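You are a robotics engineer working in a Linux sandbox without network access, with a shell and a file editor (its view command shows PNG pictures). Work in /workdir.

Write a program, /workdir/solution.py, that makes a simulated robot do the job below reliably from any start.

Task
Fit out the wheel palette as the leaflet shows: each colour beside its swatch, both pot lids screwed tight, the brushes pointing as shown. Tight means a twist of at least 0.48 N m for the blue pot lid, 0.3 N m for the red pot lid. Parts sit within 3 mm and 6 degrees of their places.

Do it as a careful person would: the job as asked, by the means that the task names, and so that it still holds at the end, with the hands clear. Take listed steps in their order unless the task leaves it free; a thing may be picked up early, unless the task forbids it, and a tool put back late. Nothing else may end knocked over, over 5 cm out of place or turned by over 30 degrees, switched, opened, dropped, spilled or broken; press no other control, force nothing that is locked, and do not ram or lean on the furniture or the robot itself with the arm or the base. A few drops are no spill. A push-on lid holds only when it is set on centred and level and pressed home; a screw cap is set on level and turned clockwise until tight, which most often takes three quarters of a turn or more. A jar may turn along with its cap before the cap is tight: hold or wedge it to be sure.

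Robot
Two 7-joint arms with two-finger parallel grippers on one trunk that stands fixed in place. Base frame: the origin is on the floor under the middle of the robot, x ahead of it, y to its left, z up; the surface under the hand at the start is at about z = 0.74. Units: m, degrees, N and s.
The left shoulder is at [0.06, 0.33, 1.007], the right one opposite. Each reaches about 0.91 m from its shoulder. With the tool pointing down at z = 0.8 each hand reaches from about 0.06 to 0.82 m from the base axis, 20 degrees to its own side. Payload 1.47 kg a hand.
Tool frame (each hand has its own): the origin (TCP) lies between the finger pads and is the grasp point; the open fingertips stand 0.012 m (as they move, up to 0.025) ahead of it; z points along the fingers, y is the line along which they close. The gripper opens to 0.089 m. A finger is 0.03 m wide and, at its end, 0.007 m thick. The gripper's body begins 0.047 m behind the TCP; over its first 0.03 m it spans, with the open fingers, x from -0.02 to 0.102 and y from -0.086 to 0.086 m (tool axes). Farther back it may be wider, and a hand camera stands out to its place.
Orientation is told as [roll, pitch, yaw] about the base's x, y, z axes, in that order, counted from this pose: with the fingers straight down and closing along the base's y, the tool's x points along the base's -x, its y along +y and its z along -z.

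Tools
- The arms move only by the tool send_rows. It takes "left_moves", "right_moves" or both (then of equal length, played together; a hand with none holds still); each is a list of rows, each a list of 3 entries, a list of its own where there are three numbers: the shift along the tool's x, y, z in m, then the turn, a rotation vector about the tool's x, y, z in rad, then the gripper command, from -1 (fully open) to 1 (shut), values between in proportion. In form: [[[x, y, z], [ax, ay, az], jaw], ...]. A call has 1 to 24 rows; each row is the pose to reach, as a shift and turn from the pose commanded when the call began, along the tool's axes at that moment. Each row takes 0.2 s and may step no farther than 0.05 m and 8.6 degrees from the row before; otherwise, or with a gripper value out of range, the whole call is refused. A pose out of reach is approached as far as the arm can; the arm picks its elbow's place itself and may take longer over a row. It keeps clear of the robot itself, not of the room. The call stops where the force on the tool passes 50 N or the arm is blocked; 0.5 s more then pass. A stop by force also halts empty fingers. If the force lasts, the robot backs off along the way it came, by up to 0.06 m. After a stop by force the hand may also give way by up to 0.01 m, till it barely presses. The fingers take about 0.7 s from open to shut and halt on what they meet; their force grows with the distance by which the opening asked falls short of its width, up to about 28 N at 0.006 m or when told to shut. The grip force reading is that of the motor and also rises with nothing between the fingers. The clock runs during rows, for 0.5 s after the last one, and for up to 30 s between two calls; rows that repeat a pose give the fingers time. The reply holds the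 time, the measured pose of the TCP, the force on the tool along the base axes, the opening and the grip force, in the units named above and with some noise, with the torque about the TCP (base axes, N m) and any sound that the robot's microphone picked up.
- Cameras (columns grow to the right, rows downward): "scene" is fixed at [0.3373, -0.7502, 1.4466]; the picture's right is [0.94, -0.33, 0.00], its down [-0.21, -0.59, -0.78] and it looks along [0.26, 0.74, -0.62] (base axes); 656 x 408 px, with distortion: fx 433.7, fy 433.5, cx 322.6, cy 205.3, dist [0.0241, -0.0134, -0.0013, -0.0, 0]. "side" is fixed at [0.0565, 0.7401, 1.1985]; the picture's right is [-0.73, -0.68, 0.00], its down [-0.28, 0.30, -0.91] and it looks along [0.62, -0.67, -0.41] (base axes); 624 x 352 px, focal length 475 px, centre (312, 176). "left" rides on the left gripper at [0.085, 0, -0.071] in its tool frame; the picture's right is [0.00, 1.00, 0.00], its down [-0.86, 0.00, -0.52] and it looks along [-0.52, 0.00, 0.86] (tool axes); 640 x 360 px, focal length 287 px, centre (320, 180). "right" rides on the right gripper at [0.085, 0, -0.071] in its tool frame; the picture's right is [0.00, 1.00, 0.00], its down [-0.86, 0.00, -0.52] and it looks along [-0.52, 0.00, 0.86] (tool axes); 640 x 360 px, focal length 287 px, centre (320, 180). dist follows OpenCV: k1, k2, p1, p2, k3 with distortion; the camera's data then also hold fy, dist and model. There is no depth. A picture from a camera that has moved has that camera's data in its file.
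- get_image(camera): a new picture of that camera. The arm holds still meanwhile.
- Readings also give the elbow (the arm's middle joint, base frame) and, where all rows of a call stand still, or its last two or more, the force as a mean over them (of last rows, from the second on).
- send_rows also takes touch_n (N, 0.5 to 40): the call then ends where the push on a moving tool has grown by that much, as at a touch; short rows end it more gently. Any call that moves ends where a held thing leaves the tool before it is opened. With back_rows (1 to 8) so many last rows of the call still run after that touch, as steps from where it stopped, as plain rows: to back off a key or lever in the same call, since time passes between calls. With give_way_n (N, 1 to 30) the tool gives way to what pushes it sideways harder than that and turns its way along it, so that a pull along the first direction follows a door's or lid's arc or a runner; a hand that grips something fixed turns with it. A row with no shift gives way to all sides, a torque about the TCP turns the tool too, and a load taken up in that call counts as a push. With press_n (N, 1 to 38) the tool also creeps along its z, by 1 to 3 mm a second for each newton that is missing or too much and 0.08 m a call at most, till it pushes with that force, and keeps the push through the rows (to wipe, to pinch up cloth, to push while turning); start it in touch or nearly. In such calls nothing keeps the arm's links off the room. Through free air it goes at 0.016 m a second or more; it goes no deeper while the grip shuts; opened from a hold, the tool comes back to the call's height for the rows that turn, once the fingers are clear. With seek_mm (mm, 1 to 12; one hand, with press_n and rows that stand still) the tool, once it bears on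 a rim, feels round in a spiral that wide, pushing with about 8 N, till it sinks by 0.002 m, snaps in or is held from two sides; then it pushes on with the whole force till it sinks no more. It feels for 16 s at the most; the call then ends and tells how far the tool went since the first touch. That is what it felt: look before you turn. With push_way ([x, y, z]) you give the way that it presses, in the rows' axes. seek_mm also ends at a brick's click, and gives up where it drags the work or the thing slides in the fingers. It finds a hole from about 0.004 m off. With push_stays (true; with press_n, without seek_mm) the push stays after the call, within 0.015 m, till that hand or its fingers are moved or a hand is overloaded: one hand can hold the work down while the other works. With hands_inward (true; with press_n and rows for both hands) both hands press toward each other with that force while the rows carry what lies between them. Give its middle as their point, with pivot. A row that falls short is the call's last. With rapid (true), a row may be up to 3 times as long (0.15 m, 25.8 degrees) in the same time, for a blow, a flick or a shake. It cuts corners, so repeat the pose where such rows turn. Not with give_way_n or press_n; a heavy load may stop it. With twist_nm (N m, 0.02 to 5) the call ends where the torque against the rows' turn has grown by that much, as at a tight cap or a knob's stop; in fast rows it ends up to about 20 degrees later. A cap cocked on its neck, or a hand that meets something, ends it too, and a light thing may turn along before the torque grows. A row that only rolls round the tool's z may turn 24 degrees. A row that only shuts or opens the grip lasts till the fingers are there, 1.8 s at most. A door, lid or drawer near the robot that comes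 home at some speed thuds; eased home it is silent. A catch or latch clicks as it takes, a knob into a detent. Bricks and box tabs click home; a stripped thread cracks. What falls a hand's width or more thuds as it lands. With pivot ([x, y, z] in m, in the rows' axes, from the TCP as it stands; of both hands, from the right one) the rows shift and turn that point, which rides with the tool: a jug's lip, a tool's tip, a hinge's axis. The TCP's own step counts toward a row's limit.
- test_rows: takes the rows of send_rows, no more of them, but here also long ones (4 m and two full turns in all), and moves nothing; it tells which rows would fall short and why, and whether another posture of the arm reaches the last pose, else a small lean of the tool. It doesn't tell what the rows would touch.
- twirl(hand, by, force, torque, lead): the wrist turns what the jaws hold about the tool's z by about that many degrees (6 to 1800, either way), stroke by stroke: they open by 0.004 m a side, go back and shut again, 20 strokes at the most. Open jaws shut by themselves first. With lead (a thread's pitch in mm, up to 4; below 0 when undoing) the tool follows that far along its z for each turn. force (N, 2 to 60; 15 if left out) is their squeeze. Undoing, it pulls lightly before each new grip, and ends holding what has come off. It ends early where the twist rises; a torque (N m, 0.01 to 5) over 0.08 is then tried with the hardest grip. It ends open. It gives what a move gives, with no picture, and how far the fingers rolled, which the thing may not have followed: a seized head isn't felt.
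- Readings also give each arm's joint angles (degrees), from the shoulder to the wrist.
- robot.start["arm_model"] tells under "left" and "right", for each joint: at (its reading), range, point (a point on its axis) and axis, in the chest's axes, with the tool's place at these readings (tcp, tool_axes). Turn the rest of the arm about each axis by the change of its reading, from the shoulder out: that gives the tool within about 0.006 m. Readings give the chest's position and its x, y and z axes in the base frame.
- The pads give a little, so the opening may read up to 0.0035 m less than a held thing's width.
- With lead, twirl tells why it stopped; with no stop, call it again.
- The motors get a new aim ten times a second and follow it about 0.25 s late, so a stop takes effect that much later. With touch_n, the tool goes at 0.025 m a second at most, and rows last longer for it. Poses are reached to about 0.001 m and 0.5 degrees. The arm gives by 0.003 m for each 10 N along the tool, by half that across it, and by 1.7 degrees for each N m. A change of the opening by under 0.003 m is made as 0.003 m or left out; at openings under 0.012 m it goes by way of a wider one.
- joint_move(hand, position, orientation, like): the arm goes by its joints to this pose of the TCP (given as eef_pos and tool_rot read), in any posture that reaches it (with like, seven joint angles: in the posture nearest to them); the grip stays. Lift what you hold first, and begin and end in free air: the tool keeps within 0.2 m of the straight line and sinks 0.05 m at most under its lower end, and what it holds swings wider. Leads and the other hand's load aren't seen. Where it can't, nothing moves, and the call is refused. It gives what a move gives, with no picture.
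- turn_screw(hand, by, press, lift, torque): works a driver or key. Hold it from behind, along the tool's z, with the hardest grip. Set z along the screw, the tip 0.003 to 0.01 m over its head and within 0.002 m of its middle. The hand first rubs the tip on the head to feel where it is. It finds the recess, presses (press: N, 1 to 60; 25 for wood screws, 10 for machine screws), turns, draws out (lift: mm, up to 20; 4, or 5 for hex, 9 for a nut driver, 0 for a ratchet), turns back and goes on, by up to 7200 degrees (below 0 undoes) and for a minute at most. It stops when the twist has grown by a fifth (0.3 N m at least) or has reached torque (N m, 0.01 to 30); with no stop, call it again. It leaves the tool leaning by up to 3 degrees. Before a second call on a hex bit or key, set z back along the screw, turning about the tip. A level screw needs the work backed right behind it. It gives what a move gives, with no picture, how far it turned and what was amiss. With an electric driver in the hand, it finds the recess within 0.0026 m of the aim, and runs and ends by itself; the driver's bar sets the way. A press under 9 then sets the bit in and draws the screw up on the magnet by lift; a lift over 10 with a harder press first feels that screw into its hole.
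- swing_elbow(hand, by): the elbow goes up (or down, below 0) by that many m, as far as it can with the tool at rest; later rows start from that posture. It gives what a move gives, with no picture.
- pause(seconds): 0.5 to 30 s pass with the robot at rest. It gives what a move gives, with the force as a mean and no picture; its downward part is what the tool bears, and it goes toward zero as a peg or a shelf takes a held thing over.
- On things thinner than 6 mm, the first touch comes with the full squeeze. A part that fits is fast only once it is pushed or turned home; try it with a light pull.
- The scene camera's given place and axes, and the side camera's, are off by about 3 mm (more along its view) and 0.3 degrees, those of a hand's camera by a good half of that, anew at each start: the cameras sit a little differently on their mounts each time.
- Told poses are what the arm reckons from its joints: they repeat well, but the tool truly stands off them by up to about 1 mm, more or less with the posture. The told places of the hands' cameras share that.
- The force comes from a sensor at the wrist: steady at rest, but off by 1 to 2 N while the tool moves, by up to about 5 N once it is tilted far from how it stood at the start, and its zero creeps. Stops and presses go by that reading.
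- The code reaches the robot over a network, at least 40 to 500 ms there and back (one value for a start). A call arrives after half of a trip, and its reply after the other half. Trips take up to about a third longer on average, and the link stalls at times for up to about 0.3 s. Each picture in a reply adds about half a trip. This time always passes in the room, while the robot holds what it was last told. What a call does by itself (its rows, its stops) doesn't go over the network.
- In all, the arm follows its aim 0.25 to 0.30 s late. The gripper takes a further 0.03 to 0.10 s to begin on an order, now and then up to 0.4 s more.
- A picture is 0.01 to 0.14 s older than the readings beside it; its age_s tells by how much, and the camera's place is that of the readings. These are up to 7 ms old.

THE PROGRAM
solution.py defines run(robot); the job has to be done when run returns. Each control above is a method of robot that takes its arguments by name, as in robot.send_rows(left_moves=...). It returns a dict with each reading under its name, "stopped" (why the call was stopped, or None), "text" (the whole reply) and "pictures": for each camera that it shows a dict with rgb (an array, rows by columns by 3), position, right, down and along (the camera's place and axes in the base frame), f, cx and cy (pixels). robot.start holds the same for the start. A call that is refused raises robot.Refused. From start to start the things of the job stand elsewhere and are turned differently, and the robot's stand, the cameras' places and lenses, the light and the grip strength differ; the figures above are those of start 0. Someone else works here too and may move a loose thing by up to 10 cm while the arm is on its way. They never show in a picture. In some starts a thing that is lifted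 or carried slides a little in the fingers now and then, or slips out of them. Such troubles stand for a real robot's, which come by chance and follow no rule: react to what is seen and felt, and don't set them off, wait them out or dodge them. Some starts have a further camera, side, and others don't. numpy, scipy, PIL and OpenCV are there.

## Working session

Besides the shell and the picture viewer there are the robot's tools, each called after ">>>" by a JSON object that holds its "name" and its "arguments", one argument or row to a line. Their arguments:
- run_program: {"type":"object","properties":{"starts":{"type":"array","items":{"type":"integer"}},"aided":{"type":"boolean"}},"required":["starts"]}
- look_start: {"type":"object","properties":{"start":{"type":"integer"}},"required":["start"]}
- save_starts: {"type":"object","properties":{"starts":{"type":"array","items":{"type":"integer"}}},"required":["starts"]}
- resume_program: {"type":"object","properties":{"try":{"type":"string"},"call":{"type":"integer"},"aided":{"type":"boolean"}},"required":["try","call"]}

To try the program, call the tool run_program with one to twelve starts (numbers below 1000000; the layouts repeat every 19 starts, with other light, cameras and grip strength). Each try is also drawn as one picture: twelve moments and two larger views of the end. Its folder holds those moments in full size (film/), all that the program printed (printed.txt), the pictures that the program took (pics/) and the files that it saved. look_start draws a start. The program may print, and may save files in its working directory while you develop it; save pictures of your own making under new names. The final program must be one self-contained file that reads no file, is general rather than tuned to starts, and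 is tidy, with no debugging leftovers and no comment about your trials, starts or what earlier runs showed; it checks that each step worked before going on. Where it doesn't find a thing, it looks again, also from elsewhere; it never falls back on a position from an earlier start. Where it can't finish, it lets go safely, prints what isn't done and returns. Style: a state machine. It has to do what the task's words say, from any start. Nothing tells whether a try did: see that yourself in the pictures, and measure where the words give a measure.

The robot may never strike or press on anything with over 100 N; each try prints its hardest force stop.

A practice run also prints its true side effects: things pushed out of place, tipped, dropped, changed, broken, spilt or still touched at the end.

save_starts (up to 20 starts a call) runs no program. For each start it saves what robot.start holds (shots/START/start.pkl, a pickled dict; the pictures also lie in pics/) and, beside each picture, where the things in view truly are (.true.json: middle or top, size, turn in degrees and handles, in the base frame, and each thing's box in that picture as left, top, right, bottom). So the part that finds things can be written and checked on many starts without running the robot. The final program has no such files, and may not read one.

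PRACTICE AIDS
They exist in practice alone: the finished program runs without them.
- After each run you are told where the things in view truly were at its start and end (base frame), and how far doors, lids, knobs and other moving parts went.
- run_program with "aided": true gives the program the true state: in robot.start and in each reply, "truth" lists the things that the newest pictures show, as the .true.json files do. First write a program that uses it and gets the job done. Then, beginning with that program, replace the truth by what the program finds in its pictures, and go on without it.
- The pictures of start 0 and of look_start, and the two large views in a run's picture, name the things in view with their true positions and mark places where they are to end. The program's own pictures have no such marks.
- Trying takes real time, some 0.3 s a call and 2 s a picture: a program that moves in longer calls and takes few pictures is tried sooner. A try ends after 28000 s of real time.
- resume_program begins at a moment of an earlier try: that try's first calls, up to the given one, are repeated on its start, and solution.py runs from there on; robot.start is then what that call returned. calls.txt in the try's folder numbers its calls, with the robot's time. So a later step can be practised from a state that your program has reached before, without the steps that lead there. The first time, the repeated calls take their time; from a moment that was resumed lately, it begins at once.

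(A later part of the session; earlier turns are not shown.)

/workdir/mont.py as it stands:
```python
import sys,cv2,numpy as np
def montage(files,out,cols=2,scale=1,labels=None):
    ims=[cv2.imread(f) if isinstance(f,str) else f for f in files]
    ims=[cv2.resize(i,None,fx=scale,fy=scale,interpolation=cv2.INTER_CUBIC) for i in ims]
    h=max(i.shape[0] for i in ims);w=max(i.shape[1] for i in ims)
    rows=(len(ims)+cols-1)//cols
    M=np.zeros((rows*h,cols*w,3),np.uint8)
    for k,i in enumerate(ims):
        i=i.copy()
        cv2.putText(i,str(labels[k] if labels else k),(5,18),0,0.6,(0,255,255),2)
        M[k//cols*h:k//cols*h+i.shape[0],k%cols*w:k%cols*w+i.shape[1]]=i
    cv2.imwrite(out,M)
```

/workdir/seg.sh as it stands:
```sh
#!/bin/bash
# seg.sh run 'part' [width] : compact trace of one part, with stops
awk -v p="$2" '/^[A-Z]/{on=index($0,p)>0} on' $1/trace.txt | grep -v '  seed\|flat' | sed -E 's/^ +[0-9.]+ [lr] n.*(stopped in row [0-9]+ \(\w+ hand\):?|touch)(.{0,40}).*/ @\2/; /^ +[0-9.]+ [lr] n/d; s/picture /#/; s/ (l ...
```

>>> {"name": "run_program", "arguments": {
  "starts": [23,6,11,16,2,17,31,46],
  "aided": true
}}

```text
start 23: the program ran to its end; ended at 1033 s after 571 calls; force stops 0; side effects: none; picture: runs/019_start23/film.png
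truly, at the start (base frame, m): wheel palette middle [0.623, -0.2, 0.765], turned -90.0 degrees; green colour cake middle [0.544, 0.158, 0.756], turned -111.0 degrees; pink colour cake middle [0.468, -0.019, 0.756], turned 24.0 degrees; black colour cake middle [0.359, 0.171, 0.748], turned 122.0 degrees; yellow colour cake middle [0.667, 0.096, 0.756], turned -130.0 degrees; blue colour cake middle [0.563, 0.089, 0.756], turned 90.0 degrees; brown colour cake middle [0.563, 0.023, 0.756], turned 90.0 degrees; red colour cake middle [0.685, 0.204, 0.753], turned 136.0 degrees; grey colour cake middle [0.755, 0.201, 0.754], turned 130.0 degrees; teal colour cake middle [0.659, 0.038, 0.756], turned -2.0 degrees; orange colour cake middle [0.619, 0.167, 0.756], turned -40.0 degrees; beige colour cake middle [0.726, 0.103, 0.756], turned 118.0 degrees; purple colour cake middle [0.742, 0.026, 0.756], turned 131.0 degrees; mixing cup middle [0.728, -0.56, 0.759], turned 90.0 degrees; masking tape roll middle [0.613, -0.578, 0.757], turned 133.0 degrees; blue water pot middle [0.728, -0.413, 0.77], turned -90.0 degrees
truly, at the end (base frame, m): wheel palette middle [0.623, -0.199, 0.765], turned -90.0 degrees; green colour cake middle [0.551, -0.1, 0.77], turned -130.0 degrees; pink colour cake middle [0.624, -0.225, 0.77], turned -62.0 degrees; black colour cake middle [0.695, -0.1, 0.77], turned 82.0 degrees; yellow colour cake middle [0.706, -0.142, 0.77], turned -81.0 degrees; blue colour cake middle [0.552, -0.183, 0.77], turned 65.0 degrees; brown colour cake middle [0.623, -0.058, 0.77], turned 85.0 degrees; red colour cake middle [0.665, -0.214, 0.77], turned 126.0 degrees; grey colour cake middle [0.665, -0.07, 0.77], turned 12.0 degrees; teal colour cake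 middle [0.54, -0.142, 0.77], turned 18.0 degrees; orange colour cake middle [0.695, -0.183, 0.77], turned 10.0 degrees; beige colour cake middle [0.582, -0.07, 0.77], turned 138.0 degrees; purple colour cake middle [0.582, -0.213, 0.77], turned 107.0 degrees; mixing cup middle [0.623, -0.141, 0.773], turned -150.0 degrees; masking tape roll middle [0.624, -0.278, 0.771], turned -180.0 degrees; blue water pot middle [0.695, -0.277, 0.784], turned -91.0 degrees
The palette is fitted out.

start 6: the program ran to its end; ended at 950 s after 506 calls; force stops 0; side effects: none; picture: runs/019_start6/film.png
truly, at the start (base frame, m): wheel palette middle [0.626, 0.008, 0.765], turned -90.0 degrees; green colour cake middle [0.448, 0.258, 0.756], turned -5.0 degrees; pink colour cake middle [0.512, 0.347, 0.756], turned -120.0 degrees; black colour cake middle [0.454, 0.165, 0.756], turned -167.0 degrees; yellow colour cake middle [0.752, 0.39, 0.756], turned -20.0 degrees; blue colour cake middle [0.59, 0.282, 0.756], turned 8.0 degrees; brown colour cake middle [0.567, 0.231, 0.756], turned 90.0 degrees; red colour cake middle [0.695, 0.302, 0.756], turned 92.0 degrees; grey colour cake middle [0.636, 0.308, 0.756], turned 89.0 degrees; teal colour cake middle [0.665, 0.245, 0.756], turned 132.0 degrees; orange colour cake middle [0.697, 0.39, 0.756], turned -103.0 degrees; beige colour cake middle [0.592, 0.357, 0.756], turned 179.0 degrees; purple colour cake middle [0.726, 0.245, 0.756], turned 91.0 degrees; mixing cup middle [0.729, -0.352, 0.759], turned 90.0 degrees; masking tape roll middle [0.43, -0.161, 0.754], turned -30.0 degrees; blue water pot middle [0.73, -0.205, 0.77], turned -90.0 degrees
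truly, at the end (base frame, m): wheel palette middle [0.626, 0.008, 0.765], turned -90.0 degrees; green colour cake middle [0.555, 0.108, 0.77], turned -20.0 degrees; pink colour cake middle [0.626, -0.017, 0.77], turned -151.0 degrees; black colour cake middle [0.698, 0.107, 0.77], turned -147.0 degrees; yellow colour cake middle [0.709, 0.066, 0.77], turned -65.0 degrees; blue colour cake middle [0.554, 0.025, 0.77], turned 33.0 degrees; brown colour cake middle [0.626, 0.149, 0.77], turned 39.0 degrees; red colour cake middle [0.667, -0.006, 0.77], turned 67.0 degrees; grey colour cake middle [0.668, 0.138, 0.77], turned 109.0 degrees; teal colour cake middle [0.544, 0.067, 0.77], turned 128.0 degrees; orange colour cake middle [0.698, 0.025, 0.77], turned -79.0 degrees; beige colour cake middle [0.585, 0.138, 0.77], turned 144.0 degrees; purple colour cake middle [0.585, -0.006, 0.77], turned 36.0 degrees; mixing cup middle [0.626, 0.066, 0.773], turned 145.0 degrees; masking tape roll middle [0.626, -0.07, 0.771], turned 58.0 degrees; blue water pot middle [0.697, -0.07, 0.784], turned -92.0 degrees
The palette is fitted out.

start 11: the program ran to its end; ended at 974 s after 578 calls; force stops 0; side effects: none; picture: runs/019_start11/film.png
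truly, at the start (base frame, m): wheel palette middle [0.673, 0.0, 0.765], turned -90.0 degrees; green colour cake middle [0.485, 0.38, 0.753], turned -31.0 degrees; pink colour cake middle [0.431, 0.207, 0.748], turned 138.0 degrees; black colour cake middle [0.565, 0.248, 0.756], turned 161.0 degrees; yellow colour cake middle [0.806, 0.261, 0.756], turned 175.0 degrees; blue colour cake middle [0.613, 0.289, 0.756], turned 90.0 degrees; brown colour cake middle [0.62, 0.242, 0.756], turned 171.0 degrees; red colour cake middle [0.696, 0.389, 0.756], turned -176.0 degrees; grey colour cake middle [0.696, 0.274, 0.756], turned 88.0 degrees; teal colour cake middle [0.754, 0.281, 0.756], turned -118.0 degrees; orange colour cake middle [0.734, 0.222, 0.756], turned 134.0 degrees; beige colour cake middle [0.821, 0.404, 0.752], turned 49.0 degrees; purple colour cake middle [0.628, 0.357, 0.756], turned 96.0 degrees; mixing cup middle [0.771, -0.387, 0.759], turned 122.0 degrees; masking tape roll middle [0.617, -0.455, 0.749], turned 125.0 degrees; blue water pot middle [0.778, -0.213, 0.77], turned -90.0 degrees
truly, at the end (base frame, m): wheel palette middle [0.673, 0.0, 0.765], turned -90.0 degrees; green colour cake middle [0.601, 0.099, 0.77], turned 175.0 degrees; pink colour cake middle [0.673, -0.025, 0.77], turned 143.0 degrees; black colour cake middle [0.745, 0.1, 0.77], turned -144.0 degrees; yellow colour cake middle [0.756, 0.058, 0.77], turned 160.0 degrees; blue colour cake middle [0.601, 0.017, 0.77], turned 114.0 degrees; brown colour cake middle [0.673, 0.141, 0.77], turned 121.0 degrees; red colour cake middle [0.715, -0.014, 0.77], turned -122.0 degrees; grey colour cake middle [0.714, 0.129, 0.77], turned 49.0 degrees; teal colour cake middle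 [0.59, 0.058, 0.77], turned -123.0 degrees; orange colour cake middle [0.745, 0.017, 0.77], turned 169.0 degrees; beige colour cake middle [0.632, 0.13, 0.77], turned -52.0 degrees; purple colour cake middle [0.632, -0.014, 0.77], turned 30.0 degrees; mixing cup middle [0.673, 0.059, 0.773], turned 127.0 degrees; masking tape roll middle [0.674, -0.078, 0.771], turned 160.0 degrees; blue water pot middle [0.745, -0.078, 0.784], turned 179.0 degrees
The palette is fitted out.

start 16: the program ran to its end; ended at 1062 s after 593 calls; force stops 0; side effects: none; picture: runs/019_start16/film.png
truly, at the start (base frame, m): wheel palette middle [0.596, -0.115, 0.765], turned -175.0 degrees; green colour cake middle [0.327, 0.015, 0.748], turned -52.0 degrees; pink colour cake middle [0.434, 0.205, 0.753], turned 149.0 degrees; black colour cake middle [0.465, 0.066, 0.756], turned 108.0 degrees; yellow colour cake middle [0.585, 0.29, 0.756], turned 109.0 degrees; blue colour cake middle [0.565, 0.224, 0.756], turned -176.0 degrees; brown colour cake middle [0.56, 0.174, 0.756], turned 19.0 degrees; red colour cake middle [0.681, 0.261, 0.756], turned -116.0 degrees; grey colour cake middle [0.77, 0.218, 0.753], turned 141.0 degrees; teal colour cake middle [0.741, 0.294, 0.756], turned 133.0 degrees; orange colour cake middle [0.629, 0.193, 0.756], turned -160.0 degrees; beige colour cake middle [0.592, 0.094, 0.756], turned -114.0 degrees; purple colour cake middle [0.734, 0.14, 0.756], turned 4.0 degrees; mixing cup middle [0.728, -0.46, 0.759], turned 90.0 degrees; masking tape roll middle [0.375, -0.373, 0.749], turned -1.0 degrees; blue water pot middle [0.728, -0.313, 0.77], turned -90.0 degrees
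truly, at the end (base frame, m): wheel palette middle [0.597, -0.114, 0.765], turned -175.0 degrees; green colour cake middle [0.69, -0.034, 0.77], turned -78.0 degrees; pink colour cake middle [0.572, -0.116, 0.77], turned 83.0 degrees; black colour cake middle [0.702, -0.178, 0.77], turned 17.0 degrees; yellow colour cake middle [0.662, -0.192, 0.77], turned 64.0 degrees; blue colour cake middle [0.608, -0.041, 0.77], turned 159.0 degrees; brown colour cake middle [0.737, -0.103, 0.77], turned -6.0 degrees; red colour cake middle [0.587, -0.157, 0.77], turned -61.0 degrees; grey colour cake middle [0.73, -0.145, 0.77], turned 35.0 degrees; teal colour cake middle [0.648, -0.027, 0.77], turned 82.0 degrees; orange colour cake middle [0.619, -0.185, 0.77], turned -101.0 degrees; beige colour cake middle [0.723, -0.062, 0.77], turned 176.0 degrees; purple colour cake middle [0.579, -0.074, 0.77], turned -11.0 degrees; mixing cup middle [0.654, -0.11, 0.773], turned 120.0 degrees; masking tape roll middle [0.519, -0.12, 0.771], turned 94.0 degrees; blue water pot middle [0.525, -0.192, 0.784], turned -87.0 degrees
The palette is fitted out.

start 2: the program ran to its end; ended at 989 s after 519 calls; force stops 0; side effects: none; picture: runs/019_start2/film.png
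truly, at the start (base frame, m): wheel palette middle [0.62, -0.197, 0.765], turned -90.0 degrees; green colour cake middle [0.459, 0.03, 0.756], turned 30.0 degrees; pink colour cake middle [0.514, 0.115, 0.756], turned 129.0 degrees; black colour cake middle [0.478, -0.051, 0.756], turned -17.0 degrees; yellow colour cake middle [0.576, 0.189, 0.756], turned -123.0 degrees; blue colour cake middle [0.745, 0.091, 0.756], turned -81.0 degrees; brown colour cake middle [0.678, 0.109, 0.756], turned 56.0 degrees; red colour cake middle [0.58, 0.074, 0.756], turned -6.0 degrees; grey colour cake middle [0.651, 0.177, 0.756], turned 103.0 degrees; teal colour cake middle [0.649, 0.042, 0.756], turned 84.0 degrees; orange colour cake middle [0.765, 0.154, 0.753], turned -14.0 degrees; beige colour cake middle [0.706, 0.171, 0.756], turned -134.0 degrees; purple colour cake middle [0.698, 0.026, 0.756], turned 90.0 degrees; mixing cup middle [0.727, -0.557, 0.759], turned 90.0 degrees; masking tape roll middle [0.437, -0.392, 0.756], turned -125.0 degrees; blue water pot middle [0.726, -0.41, 0.77], turned -90.0 degrees
truly, at the end (base frame, m): wheel palette middle [0.62, -0.197, 0.765], turned -90.0 degrees; green colour cake middle [0.548, -0.098, 0.77], turned 16.0 degrees; pink colour cake middle [0.62, -0.223, 0.77], turned 94.0 degrees; black colour cake middle [0.691, -0.097, 0.77], turned -57.0 degrees; yellow colour cake middle [0.702, -0.139, 0.77], turned -67.0 degrees; blue colour cake middle [0.548, -0.181, 0.77], turned -121.0 degrees; brown colour cake middle [0.62, -0.056, 0.77], turned 16.0 degrees; red colour cake middle [0.661, -0.21, 0.77], turned -68.0 degrees; grey colour cake middle [0.661, -0.067, 0.77], turned 174.0 degrees; teal colour cake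 middle [0.537, -0.14, 0.77], turned 100.0 degrees; orange colour cake middle [0.692, -0.18, 0.77], turned -82.0 degrees; beige colour cake middle [0.577, -0.068, 0.77], turned -158.0 degrees; purple colour cake middle [0.579, -0.211, 0.77], turned 176.0 degrees; mixing cup middle [0.619, -0.139, 0.773], turned 86.0 degrees; masking tape roll middle [0.621, -0.275, 0.771], turned 8.0 degrees; blue water pot middle [0.693, -0.275, 0.784], turned -91.0 degrees
The palette is fitted out.

start 17: the program ran to its end; ended at 904 s after 472 calls; force stops 0; side effects: none; picture: runs/019_start17/film.png
truly, at the start (base frame, m): wheel palette middle [0.673, -0.05, 0.765], turned -90.0 degrees; green colour cake middle [0.509, 0.311, 0.756], turned -166.0 degrees; pink colour cake middle [0.485, 0.093, 0.753], turned 121.0 degrees; black colour cake middle [0.566, 0.283, 0.756], turned -120.0 degrees; yellow colour cake middle [0.649, 0.333, 0.756], turned 27.0 degrees; blue colour cake middle [0.627, 0.223, 0.756], turned -163.0 degrees; brown colour cake middle [0.613, 0.173, 0.756], turned 90.0 degrees; red colour cake middle [0.762, 0.306, 0.756], turned 165.0 degrees; grey colour cake middle [0.707, 0.296, 0.756], turned 124.0 degrees; teal colour cake middle [0.683, 0.173, 0.756], turned 90.0 degrees; orange colour cake middle [0.74, 0.355, 0.753], turned 9.0 degrees; beige colour cake middle [0.778, 0.244, 0.756], turned 143.0 degrees; purple colour cake middle [0.753, 0.173, 0.756], turned 90.0 degrees; mixing cup middle [0.753, -0.447, 0.759], turned -169.0 degrees; masking tape roll middle [0.65, -0.516, 0.749], turned -152.0 degrees; blue water pot middle [0.778, -0.263, 0.77], turned -90.0 degrees
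truly, at the end (base frame, m): wheel palette middle [0.673, -0.05, 0.765], turned -90.0 degrees; green colour cake middle [0.601, 0.049, 0.77], turned 169.0 degrees; pink colour cake middle [0.673, -0.074, 0.77], turned 101.0 degrees; black colour cake middle [0.745, 0.05, 0.77], turned -101.0 degrees; yellow colour cake middle [0.756, 0.009, 0.77], turned 62.0 degrees; blue colour cake middle [0.601, -0.034, 0.77], turned -134.0 degrees; brown colour cake middle [0.673, 0.091, 0.77], turned 45.0 degrees; red colour cake middle [0.715, -0.063, 0.77], turned 115.0 degrees; grey colour cake middle [0.715, 0.08, 0.77], turned 149.0 degrees; teal colour cake middle [0.59, 0.008, 0.77], turned 95.0 degrees; orange colour cake middle [0.745, -0.033, 0.77], turned -127.0 degrees; beige colour cake middle [0.632, 0.08, 0.77], turned 28.0 degrees; purple colour cake middle [0.631, -0.064, 0.77], turned 80.0 degrees; mixing cup middle [0.674, 0.008, 0.773], turned -137.0 degrees; masking tape roll middle [0.673, -0.127, 0.771], turned -112.0 degrees; blue water pot middle [0.745, -0.128, 0.784], turned -91.0 degrees
The palette is fitted out.

start 31: the program ran to its end; ended at 1223 s after 533 calls; force stops 0; side effects: none; picture: runs/019_start31/film.png
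truly, at the start (base frame, m): wheel palette middle [0.673, -0.15, 0.765], turned -90.0 degrees; green colour cake middle [0.417, 0.143, 0.748], turned -42.0 degrees; pink colour cake middle [0.557, 0.255, 0.753], turned 153.0 degrees; black colour cake middle [0.502, 0.027, 0.756], turned -46.0 degrees; yellow colour cake middle [0.616, 0.253, 0.753], turned 31.0 degrees; blue colour cake middle [0.613, 0.139, 0.756], turned 90.0 degrees; brown colour cake middle [0.628, 0.061, 0.756], turned 125.0 degrees; red colour cake middle [0.82, 0.22, 0.753], turned 36.0 degrees; grey colour cake middle [0.683, 0.139, 0.756], turned 90.0 degrees; teal colour cake middle [0.683, 0.073, 0.756], turned 90.0 degrees; orange colour cake middle [0.685, 0.214, 0.756], turned 150.0 degrees; beige colour cake middle [0.784, 0.131, 0.756], turned -156.0 degrees; purple colour cake middle [0.761, 0.224, 0.756], turned 118.0 degrees; mixing cup middle [0.766, -0.552, 0.758], turned -136.0 degrees; masking tape roll middle [0.497, -0.498, 0.757], turned 165.0 degrees; blue water pot middle [0.778, -0.363, 0.77], turned -90.0 degrees
truly, at the end (base frame, m): wheel palette middle [0.673, -0.149, 0.765], turned -90.0 degrees; green colour cake middle [0.601, -0.049, 0.77], turned -78.0 degrees; pink colour cake middle [0.674, -0.174, 0.77], turned 25.0 degrees; black colour cake middle [0.745, -0.05, 0.77], turned -106.0 degrees; yellow colour cake middle [0.756, -0.091, 0.77], turned -66.0 degrees; blue colour cake middle [0.601, -0.133, 0.77], turned 155.0 degrees; brown colour cake middle [0.674, -0.008, 0.77], turned 120.0 degrees; red colour cake middle [0.715, -0.163, 0.77], turned -121.0 degrees; grey colour cake middle [0.715, -0.019, 0.77], turned 150.0 degrees; teal colour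 cake middle [0.591, -0.091, 0.77], turned 100.0 degrees; orange colour cake middle [0.746, -0.133, 0.77], turned 45.0 degrees; beige colour cake middle [0.632, -0.02, 0.77], turned 109.0 degrees; purple colour cake middle [0.632, -0.163, 0.77], turned 153.0 degrees; mixing cup middle [0.673, -0.091, 0.773], turned -112.0 degrees; masking tape roll middle [0.674, -0.227, 0.771], turned -165.0 degrees; blue water pot middle [0.745, -0.227, 0.784], turned -91.0 degrees
The palette is fitted out.

start 46: the program ran to its end; ended at 1243 s after 576 calls; force stops 0; side effects: none; picture: runs/019_start46/film.png
truly, at the start (base frame, m): wheel palette middle [0.648, -0.041, 0.765], turned 86.0 degrees; green colour cake middle [0.549, 0.353, 0.753], turned 88.0 degrees; pink colour cake middle [0.437, 0.285, 0.754], turned -158.0 degrees; black colour cake middle [0.373, 0.123, 0.748], turned -146.0 degrees; yellow colour cake middle [0.573, 0.253, 0.756], turned -132.0 degrees; blue colour cake middle [0.696, 0.356, 0.752], turned 158.0 degrees; brown colour cake middle [0.563, 0.173, 0.756], turned 90.0 degrees; red colour cake middle [0.772, 0.334, 0.753], turned 99.0 degrees; grey colour cake middle [0.605, 0.316, 0.756], turned 82.0 degrees; teal colour cake middle [0.633, 0.173, 0.756], turned 90.0 degrees; orange colour cake middle [0.755, 0.208, 0.756], turned 100.0 degrees; beige colour cake middle [0.653, 0.295, 0.756], turned 85.0 degrees; purple colour cake middle [0.703, 0.173, 0.756], turned 90.0 degrees; mixing cup middle [0.729, -0.441, 0.759], turned -97.0 degrees; masking tape roll middle [0.426, -0.225, 0.753], turned 164.0 degrees; blue water pot middle [0.728, -0.263, 0.77], turned -90.0 degrees
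truly, at the end (base frame, m): wheel palette middle [0.648, -0.041, 0.765], turned 86.0 degrees; green colour cake middle [0.713, -0.146, 0.77], turned 99.0 degrees; pink colour cake middle [0.65, -0.015, 0.77], turned 143.0 degrees; black colour cake middle [0.57, -0.136, 0.77], turned 180.0 degrees; yellow colour cake middle [0.562, -0.093, 0.77], turned -161.0 degrees; blue colour cake middle [0.718, -0.063, 0.77], turned 27.0 degrees; brown colour cake middle [0.638, -0.182, 0.77], turned -172.0 degrees; red colour cake middle [0.608, -0.024, 0.77], turned 22.0 degrees; grey colour cake middle [0.598, -0.168, 0.77], turned 123.0 degrees; teal colour cake middle [0.727, -0.105, 0.77], turned 135.0 degrees; orange colour cake middle [0.576, -0.052, 0.77], turned 116.0 degrees; beige colour cake middle [0.68, -0.173, 0.77], turned -14.0 degrees; purple colour cake middle [0.691, -0.03, 0.77], turned 156.0 degrees; mixing cup middle [0.644, -0.098, 0.773], turned -66.0 degrees; masking tape roll middle [0.654, 0.037, 0.771], turned -141.0 degrees; blue water pot middle [0.582, 0.042, 0.784], turned -95.0 degrees
The palette is fitted out.
```

```bash
cd /workdir && python an.py 019 && grep -c 'REFUSED\|leant' runs/019*/trace.txt; for r in runs/019*; do echo $r; awk '/^ALIGN/{p=$2" "$3} /recess/{printf "%s=%s ", p, $2}' $r/trace.txt | sed 's/ cake//g'; echo; done
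```

```text
019_start2 grip 28  | orange:P via8.7 a -0.1 P S P a -0.1 | pink:P a 3.9 0.2 | green:P a 3.7 0.0 | teal:P a 3.5 3.9 0.1 | beige:P a 3.5 0.2 | blue lid:P a -0.1 R T537:0.64 | red lid:P a -0.2 R T538:0.44 | red brush:P a 0.9 I || The palette is fitted out.
019_start6 grip 28  | blue pot:P a 6.8 7.4 7.0 7.3 7.1 a -0.9 | red pot:P S P a 8.0 8.3 0.3 | blue lid:P a -0.2 R T532:0.62 | red lid:P a 0.1 R T535:0.43 | black brush:P a 0.1 I || The palette is fitted out.
019_start11 grip 28  | grey:P S P a -0.0 | beige:P via8.4 a a 1.6 P S P a -0.0 | blue pot:P a 7.8 7.7 7.9 8.0 8.0 a 7.8 7.7 7.6 7.7 7.8 ASIDE a -0.1 P a 0.3 | red pot:P a 7.7 -0.4 | blue lid:P a 0.1 R T535:0.6 | red lid:P a 0.2 R T537:0.45 | red brush:P a 0.9 I || The palette is fitted out.
019_start16 grip 28  | yellow:P via0.0 a 0.1 P a 0.0 | pink:P a 1.9 | purple:P a 3.7 -0.1 | grey:P via8.0 a 0.9 P a -0.0 | blue pot:P a 7.7 8.2 7.4 8.1 8.0 a 7.5 7.6 8.3 8.0 7.7 ASIDE a 0.1 P a -0.1 | blue lid:P a -0.0 R T532:0.61 | red lid:P a -0.0 R T532:0.41 | black brush:P a -0.3 I || The palette is fitted out.
019_start17 grip 28  | orange:P c6.3 a -0.2 | red:P c6.5 a -0.0 | blue lid:P a -0.1 R T533:0.63 | red lid:P a -0.1 R T534:0.42 | black brush:P a 0.6 I || The palette is fitted out.
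019_start23 grip 28  | red:P via0.8 a 0.2 P a 0.1 | black:P a 4.0 0.3 | brown:P a 3.4 3.5 -0.2 | blue pot:P a 8.1 8.0 8.0 7.8 8.2 a 7.9 0.3 | red pot:P LOST S P a 0.1 | blue lid:P a -0.0 R T534:0.64 | red lid:P a -0.0 R T540:0.48 | tape roll:P LOST S P a -0.2 | black brush:P a 0.0 I || The palette is fitted out.
019_start31 grip 28  | yellow:P via0.8 a 0.6 P a -0.0 | orange:P via0.0 a 0.0 P a 0.2 | red:P via14.3 a 1.6 P a 3.8 0.1 | pink:P c8.8 a 0.3 | green:P S P a -0.1 | blue lid:P a -0.2 R T530:0.6 | red lid:P a -0.3 R T530:0.41 | black brush:P a 0.2 I || The palette is fitted out.
019_start46 grip 29  | red:P via6.2 a 0.9 P a 0.3 | green:P via0.9 a 0.9 P a -0.1 | beige:P via0.0 a 0.0 P a 0.0 | brown:P a 3.7 3.9 3.6 -0.2 | black:P a 3.8 3.7 3.8 -0.1 | red lid:P a 0.0 R T538:0.44 | blue lid:P a 3.6 -0.1 R T534:0.61 | black brush:P a 2.3 | red brush:P a 2.4 I || The palette is fitted out.
runs/019_start11/trace.txt:0
runs/019_start16/trace.txt:0
runs/019_start17/trace.txt:0
runs/019_start2/trace.txt:0
runs/019_start23/trace.txt:0
runs/019_start31/trace.txt:0
runs/019_start46/trace.txt:0
runs/019_start6/trace.txt:0
runs/019_start11
yellow=0.4 orange=0.39 red=0.44 pink=0.14 purple=0.64 blue=0.63 green=None teal=0.85 black=1.43 grey=0.68 brown=0.83 beige=0.78 mixing cup=0.21 blue pot=None blue pot=None blue pot=None red pot=None blue lid=0.18 red lid=0.09 tape roll=None black brush=None red brush=None 
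runs/019_start16
yellow=0.47 orange=0.32 red=0.42 pink=0.31 green=0.48 teal=0.28 blue=0.44 purple=0.56 brown=0.14 grey=0.61 beige=0.43 black=1.24 mixing cup=0.13 blue pot=None blue pot=None blue pot=None red pot=None blue lid=0.05 red lid=0.13 tape roll=None red brush=None black brush=None 
runs/019_start17
yellow=0.31 orange=None red=None pink=0.39 purple=0.52 green=0.81 blue=0.41 teal=0.78 black=0.53 grey=0.85 brown=0.91 beige=0.7 mixing cup=0.49 blue pot=None red pot=None blue lid=0.23 red lid=0.11 tape roll=None red brush=None black brush=None 
runs/019_start2
yellow=0.44 orange=0.57 red=0.54 pink=0.75 purple=0.4 blue=0.5 green=1.01 teal=1.2 black=0.94 grey=1.55 brown=1.08 beige=1.59 mixing cup=0.65 blue pot=None red pot=None blue lid=0.1 red lid=0.1 tape roll=None black brush=None red brush=None 
runs/019_start23
yellow=0.16 orange=0.17 red=0.23 pink=0.36 purple=0.58 blue=0.34 green=1.0 teal=0.83 black=0.53 grey=0.99 brown=0.33 beige=1.1 mixing cup=0.11 blue pot=None blue pot=None red pot=None blue lid=0.04 red lid=0.04 tape roll=None red brush=None black brush=None 
runs/019_start31
yellow=0.33 orange=0.39 red=0.44 pink=None purple=0.59 blue=0.51 green=0.62 teal=1.24 black=1.02 grey=0.78 brown=0.6 beige=0.89 mixing cup=None blue pot=None red pot=None blue lid=0.07 red lid=0.05 tape roll=None red brush=None black brush=None 
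runs/019_start46
pink=0.42 red=0.37 orange=0.39 yellow=0.33 teal=0.28 blue=0.33 green=0.3 purple=0.42 beige=0.5 brown=0.48 grey=0.35 black=0.87 mixing cup=0.11 red pot=None blue pot=None red lid=0.09 blue lid=0.06 tape roll=None black brush=None red brush=None 
runs/019_start6
yellow=0.16 orange=0.24 red=0.25 pink=0.31 purple=0.31 green=0.4 blue=0.27 teal=0.67 black=1.07 grey=0.34 brown=0.52 beige=0.31 mixing cup=0.17 blue pot=None blue pot=None red pot=None blue lid=0.31 red lid=0.09 tape roll=None red brush=None black brush=None 
```

```bash
cd /workdir && export OMP_NUM_THREADS=1 OPENBLAS_NUM_THREADS=1 && cat t14.py | head -30; python t14.py 019; cat pics.py crop.py
```

```text
from ds import *
import lib,sys
from functools import partial
def plate(eye): return box_edges(PLATE_HALF,-PLATE_THICKNESS,0.0,eye,spacing=0.004)
def final_state(run):
    get,ctx,L=load_run(run)
    S=[get(k) for k,c in ctx.items() if c.startswith('INSPECT')][-3:]
    W=World(); W.palette=find_palette(S,0.762)
    for _ in range(2):
        for p in W.parts: p.turned=540*bool(p.torque); W.put(p,W.goal(p))
        track_palette(W,S)
    return get,ctx,W,S
if __name__=='__main__':
  for run in sorted(glob.glob(f'runs/{sys.argv[1]}*')):
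    get,ctx,W,S=final_state(run); out=[]
    for p in W.parts:
        if p.shape.lying:
            f,q=fit_part(BRUSH,p.pose,S,W.relief(without=p),(0.01,0.01,0.005,3,3,3),(6,5)+FINE)
            d=np.linalg.inv(W.palette)@f
            out.append(f"{p.name} q{q:.2f} uvz {np.round((d[:3,3]-p.place[:3,3])*1e3,1)} ang {angle_between(d[:3,2],p.place[:3,2]):.1f}")
    G={}
    for v in S:
        pose,_=fit(palette_edges,W.palette,[v],W.relief(),on_level(0.001,0.1),(3,2,1.5))
        e=v.outline(plate,pose,W.relief()); P,g,o,d=v.match(e,pose,3); gl=-dot(g,np.cross(UP,e[:,3:6])@pose[:3,:3].T)
        for key,m,dd in zip(zip(np.round(e[:,2],3),np.round(abs(e[:,3]))),o/gl*1e3,d):
            if dd>0.6: G.setdefault(str([float(x) for x in key]),[]).append(m)
    print(run,*out,{k:(len(x),round(float(np.median(x)),2)) for k,x in G.items()},sep='\n   ')
runs/019_start11
   red brush q0.75 uvz [0.3 0.7 0.3] ang 0.2
   black brush q0.75 uvz [ 0.6  0.4 -0.1] ang 0.7
   {'[0.0, 1.0]': (271, 0.55), '[0.0, 0.0]': (106, 0.39)}
runs/019_start16
   red brush q0.77 uvz [-1.4  0.2  1.6] ang 0.5
   black brush q0.81 uvz [ 0.4  0.7 -0.3] ang 1.0
   {'[0.0, 1.0]': (324, 0.59), '[0.0, 0.0]': (92, 0.22)}
runs/019_start17
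   red brush q0.73 uvz [-0.1 -0.1  0.2] ang 0.2
   black brush q0.73 uvz [0.6 0.  0.2] ang 0.1
   {'[0.0, 1.0]': (274, 0.6), '[0.0, 0.0]': (91, 0.33)}
runs/019_start2
   red brush q0.71 uvz [-0.7 -0.4  1.8] ang 0.2
   black brush q0.72 uvz [0.1 0.1 1.6] ang 0.3
   {'[0.0, 1.0]': (313, 0.83), '[0.0, 0.0]': (96, 0.67)}
runs/019_start23
   red brush q0.72 uvz [-0.7  0.1  0.7] ang 0.1
   black brush q0.74 uvz [0.2 0.1 0.5] ang 0.1
   {'[0.0, 1.0]': (315, 0.8), '[0.0, 0.0]': (95, 0.68)}
runs/019_start31
   red brush q0.73 uvz [-0.7  0.3  0.1] ang 0.4
   black brush q0.72 uvz [-0.4 -0.1 -0.1] ang 0.1
   {'[0.0, 1.0]': (304, 0.53), '[0.0, 0.0]': (98, 0.59)}
runs/019_start46
   red brush q0.76 uvz [ 1.   0.7 -0.4] ang 0.1
   black brush q0.77 uvz [-0.  -0.5 -0.3] ang 0.2
   {'[0.0, 1.0]': (234, 0.57), '[0.0, 0.0]': (142, 0.27)}
runs/019_start6
   red brush q0.71 uvz [-0.6  0.4  0.1] ang 0.2
   black brush q0.73 uvz [ 0.4 -0.2 -0.1] ang 0.4
   {'[0.0, 1.0]': (232, 0.35), '[0.0, 0.0]': (104, 0.11)}
"""python pics.py run 'regex' [first] [count] [cols] [scale]: montage of the program's pictures by state"""
from ds import *
import sys
from mont import montage
run,pat=sys.argv[1:3]; first,count,cols,scale=(sys.argv[3:]+['0','4','2','1'][len(sys.argv)-3:])
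get,ctx,L=load_run(run)
ks=[k for k,c in ctx.items() if re.search(pat,c)][int(first):][:int(count)]
montage([get(k).file for k in ks],'v/m.png',cols=int(cols),scale=float(scale),labels=[f'{k} {ctx[k]}' for k in ks])
"""python crop.py run:k:name ... : zoomed crops around the true place of a part (or x,y,z)"""
from ds import *
import sys
ims=[]; cache_={}
size=int([a[2:] for a in sys.argv if a.startswith('-s')][0]) if any(a.startswith('-s') for a in sys.argv) else 90
for a in sys.argv[1:]:
    if a.startswith('-'): continue
    run,ks,n=a.split(':'); run='runs/'+run.replace('_','_start')
    if run not in cache_: cache_[run]=load_run(run)
    get,ctx,L=cache_[run]
    for k in map(int,ks.split(',')):
        v=get(k)
        if ',' in n: c=np.array(eval(n)); lab=''
        else:
            t=[t for m,t in v.truth.items() if n in m][0]; c=np.array(t['centre']); lab=t['tilt']
        im=cv2.getRectSubPix(cv2.imread(v.file),(size,size),tuple(map(float,v.project(c)))); im=cv2.resize(im,(320,320),interpolation=cv2.INTER_CUBIC)
        cv2.putText(im,f"{k} {ctx[k]} {lab}",(2,14),0,0.45,(0,255,255),1); ims.append(im)
cols=min(5,len(ims))
while len(ims)%cols: ims.append(ims[0]*0)
cv2.imwrite('v/m.png',np.vstack([np.hstack(ims[i:i+cols]) for i in range(0,len(ims),cols)]))
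```

```bash
cd /workdir && for s in 6 11 16 23; do echo == $s; ./seg.sh runs/019_start$s 'blue pot' 420; done
```

```text
== 6
APPROACH| #54| sight .78 -.5 .6 .6| TRUTH -.4 -.3 .6 t 0 0 yaw 89.7 .0| plan right 1 .3 5 5
ALIGN| #55| held .71 -. .3 -. . .2 .72 . .3 -. . .2| TRUTH .5 -.8 -.5 t 0 0 yaw 89.9 .0| recess None .0| pal .81 -.2 .3 -.05
SEAT| @ the force on the tool changed by as muc| gap 6.8 . .| rim -.1 -.1 2.4 -20. -35. -2.| @ the force on the tool changed by as muc| gap 7.4 .4 .6| rim .7 .4 2.6 11. 44. -10.| @ the force on the tool changed by as muc| gap 7.0 .2 -.1| rim .1 . 2.6 -52. -34. 2.| @ the force on the tool changed by as muc| gap 7.3 .8 .3| rim .3 .5 2.9 2. -42. 7.| @ the force on the tool changed by as muc| gap 7.1 .7 1. | rim -.7 -.5 
ALIGN| #56| held .69 .8 -.1 . .2 -.4 .73 .4 -.1 .5 -. -.3| TRUTH .1 -.2 -.4 t 0 0 yaw 89.2 89.0| recess None .0| pal .79 .1 -.1 -.04
SEAT| @ the force on the tool changed by as muc| gap -.9 . .
CHECK| #57| pal .78 .1 .1 -.02| sight .78 -.7 .7 .5| TRUTH -.5 .6 .6 t 0 0 yaw 90.0 .0
== 11
APPROACH| #65| sight .71 -.1 . 1.9| TRUTH .1 .1 .5 t 0 0 yaw 89.8 .0| plan right 1 1.7 10 10
ALIGN| #66| held .63 .2 .1 -. . .3 .64 .3 .1 -.2 .1 .3| TRUTH -. -.3 -.4 t 0 0 yaw .3 .0| recess None .0| pal .81 .2 -.1 .08
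SEAT| @ the force on the tool changed by as muc| gap 7.8 . .| rim .3 .8 2.4 13. -24. 6.| @ the force on the tool changed by as muc| gap 7.7 -.3 .6| rim -.5 -.3 2.4 29. -28. 3.| @ the force on the tool changed by as muc| gap 7.9 -.8 1.1| rim 1.3 -.3 2.6 -29. 28. 18.| @ the force on the tool changed by as muc| gap 8.0 -.3 .6| rim -.1 -.5 2.5 -35. 36. 6.| @ the force on the tool changed by as muc| gap 8.0 .2 .1| rim -.2
ALIGN| #67| held .66 .5 -.2 -. .3 .2 .65 .6 -.2 -.1 .3 .2| TRUTH -.9 .5 . t 0 0 yaw .4 .0| recess None .0| pal .81 -.3 -. .04
SEAT| @ the force on the tool changed by as muc| gap 7.8 . .| rim -.3 .7 2.6 31. -28. 11.| @ the force on the tool changed by as muc| gap 7.7 -.5 .5| rim -.2 -.2 2.2 18. -18. -.| @ the force on the tool changed by as muc| gap 7.6 -1. 1.| rim -.3 -.5 2.2 -27. 45. 7.| @ the force on the tool changed by as muc| gap 7.7 -.7 .4| rim -.2 . 2.8 25. -10. 2.| @ the force on the tool changed by as muc| gap 7.8 -1.3 .6| rim -.6
SET_ASIDE
ALIGN| #68| held .7 -.6 .1 -. -.1 .1 .72 -.4 .1 -.3 -.1 .1| TRUTH -.2 -.1 -.5 t 0 0 yaw 89.9 .0
SEAT| @ the force on the tool changed by as muc| gap -.1 . .
APPROACH| #69| sight .8 .1 .7 .7| TRUTH -.7 .2 .5 t 0 0 yaw 89.8 .0| plan right 1 1.3 10 10
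ALIGN| #70| held .64 -.9 -.1 -. -. .4 .66 -.6 . -.5 .1 .4| TRUTH -.1 . .2 t 0 0 yaw .6 .0| recess None .0| pal .78 .2 -.1 -.05
SEAT| @ the force on the tool changed by as muc| gap .3 . .
CHECK| #71| pal .78 -.1 .1 .02| sight .72 .2 -.5 .8| TRUTH .3 -.6 .5 t 0 0 yaw .5 .0
== 16
APPROACH| #58| sight .78 -. .1 1.0| TRUTH -.1 -1.1 .6 t 0 0 yaw 89.7 .0| plan right 1 .0 0 0
ALIGN| #59| held .7 .2 .5 . -. .2 .74 -. .5 .3 -.4 .3| TRUTH -.2 -1.1 . t 0 0 yaw 4.5 5.0| recess None .0| pal .87 -. .3 -.07
SEAT| @ the force on the tool changed by as muc| gap 7.7 . .| rim -.7 -.3 3.7 -37. 7. -6.| @ the force on the tool changed by as muc| gap 8.2 .7 -.1| rim -.7 . 3.2 12. -38. 3.| @ the force on the tool changed by as muc| gap 7.4 .5 .5| rim -1.3 -.7 3.7 -13. 14. -2.| @ the force on the tool changed by as muc| gap 8.1 .9 . | rim -.4 .1 3.3 33. -25. 5.| @ the force on the tool changed by as muc| gap 8.0 .4 .4| rim -.1 .1
ALIGN| #60| held .7 .6 . . .1 -.6 .72 .3 -. .4 .1 -.4| TRUTH .3 -2. -.5 t 0 0 yaw 3.7 4.0| recess None .0| pal .86 -.1 -.2 -.03
SEAT| @ the force on the tool changed by as muc| gap 7.5 . .| rim -.9 -.5 3.8 -11. 23. .| @ the force on the tool changed by as muc| gap 7.6 .3 -.6| rim -.5 .1 2.9 -17. -5. -3.| @ the force on the tool changed by as muc| gap 8.3 1. -.4| rim .1 .2 3.1 19. -31. 1.| @ the force on the tool changed by as muc| gap 8.0 .6 .2| rim -.1 .5 2.8 31. -17. 4.| @ the force on the tool changed by as muc| gap 7.7 . .5| rim .1 .4 3.4
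SET_ASIDE
ALIGN| #61| held .73 -.6 -.2 . .3 .5 .76 -1. -.1 .4 .1 .5| TRUTH -.2 -1.5 -.1 t 0 0 yaw .8 1.0
SEAT| @ the force on the tool changed by as muc| gap .1 . .
APPROACH| #62| sight .78 -. -.2 .7| TRUTH .1 -1. .6 t 0 0 yaw .0 .0| plan right 1 .1 0 0
ALIGN| #63| held .69 -.2 .1 -. -. -.3 .76 -.1 .4 -. -.7 -.4| TRUTH . -.9 .5 t 0 0 yaw 4.2 4.0| recess None .0| pal .87 -. .2 .03
SEAT| @ the force on the tool changed by as muc| gap -.1 . .
CHECK| #64| pal .86 -. -.2 .01| sight .7 .3 .3 .8| TRUTH -.7 -1.7 .6 t 0 0 yaw 5.4 5.0
== 23
APPROACH| #56| sight .79 -.2 .3 .6| TRUTH .6 -.1 .7 t 0 0 yaw 89.9 .0| plan right 1 .0 0 0
ALIGN| #57| held .7 -.2 .6 -. -. .6 .73 .4 .7 -.4 -.3 .2| TRUTH .7 -.5 .5 t 0 0 yaw .6 .0| recess None .0| pal .75 .2 -.3 -.02
SEAT| @ the force on the tool changed by as muc| gap 8.1 . .| rim . -.3 2.9 14. 29. 3.| @ the force on the tool changed by as muc| gap 8.0 -.3 -.6| rim -.9 .3 2.8 -20. -29. -3.| @ the force on the tool changed by as muc| gap 8.0 .1 -.1| rim .3 .3 .6 -70. -102. 86.| @ the force on the tool changed by as muc| gap 7.8 .5 .5| rim -.2 .4 2.9 31. -21. 5.| @ the force on the tool changed by as muc| gap 8.2 -.1 .9| rim -.1 .
ALIGN| #58| held .72 .3 -.2 -. -.3 -.4 .73 .5 -.2 -.1 -.3 -.5| TRUTH -. -1.1 .8 t 0 0 yaw 89.4 89.0| recess None .0| pal .76 -.4 . -.02
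SEAT| @ the force on the tool changed by as muc| gap 7.9 . .| rim .1 -.1 2.2 21. 48. 1.| @ the force on the tool changed by as muc| gap .3 -.3 -.6
CHECK| #59| pal .75 . .1 -.03| sight .73 .5 -.3 .6| TRUTH .1 -.5 .7 t 0 0 yaw .4 .0
```

```bash
cd /workdir; for r in 013 015 016; do python an.py $r | grep -o '\(blue\|red\) pot:[^|]*' | tr '\n' ';'; echo; done
```

```text
blue pot:P a 8.2 8.2 8.1 8.0 8.3 a 0.4 ;blue pot:P a 7.9 7.8 7.8 7.9 8.0 a 0.1 ;blue pot:P a 8.1 0.3 ;red pot:P a 8.2 0.2 ;
blue pot:P a 7.9 7.8 7.0 8.0 8.0 a 7.2 7.4 7.6 8.1 8.0 ASIDE a -0.5 P a 8.5 8.2 7.7 8.7 8.7 a 0.4 ;blue pot:P a 7.7 7.9 7.7 7.6 7.8 a 0.2 ;red pot:P a 7.9 7.9 8.0 7.9 7.9 a 7.5 7.8 -0.3 ;blue pot:P a 8.0 0.0 ;red pot:P a 8.0 -0.3 ;blue pot:P a 8.1 0.0 ;blue pot:P a 8.0 7.9 7.8 7.9 8.0 a 0.3 ;blue pot:P a 8.3 8.0 0.2 ;red pot:P a 8.1 7.7 8.0 7.9 7.5 a 0.1 ;blue pot:P a 8.0 8.1 8.0 7.9 8.5 a 7.8 7.9 0.3 ;red pot:P a 8.1 -0.2 ;blue pot:P a 7.6 -0.4 ;blue pot:P a 8.2 7.9 0.3 ;
blue pot:P DROP LOST S P a 0.1 ;red pot:P DROP LOST S P a 7.9 7.5 0.1 ;blue pot:P S P P S P S P S S ;blue pot:P DROP LOST S P a -0.3 ;red pot:P LOST S P DROP LOST S P a 6.5 -0.6 ;blue pot:P a 7.7 7.6 -0.1 ;blue pot:P a 7.8 0.2 ;red pot:P a 7.5 7.9 7.2 7.5 7.3 a 7.7 -0.5 ;red pot:P a 7.6 7.9 8.0 7.8 7.8 a 0.1 ;
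```

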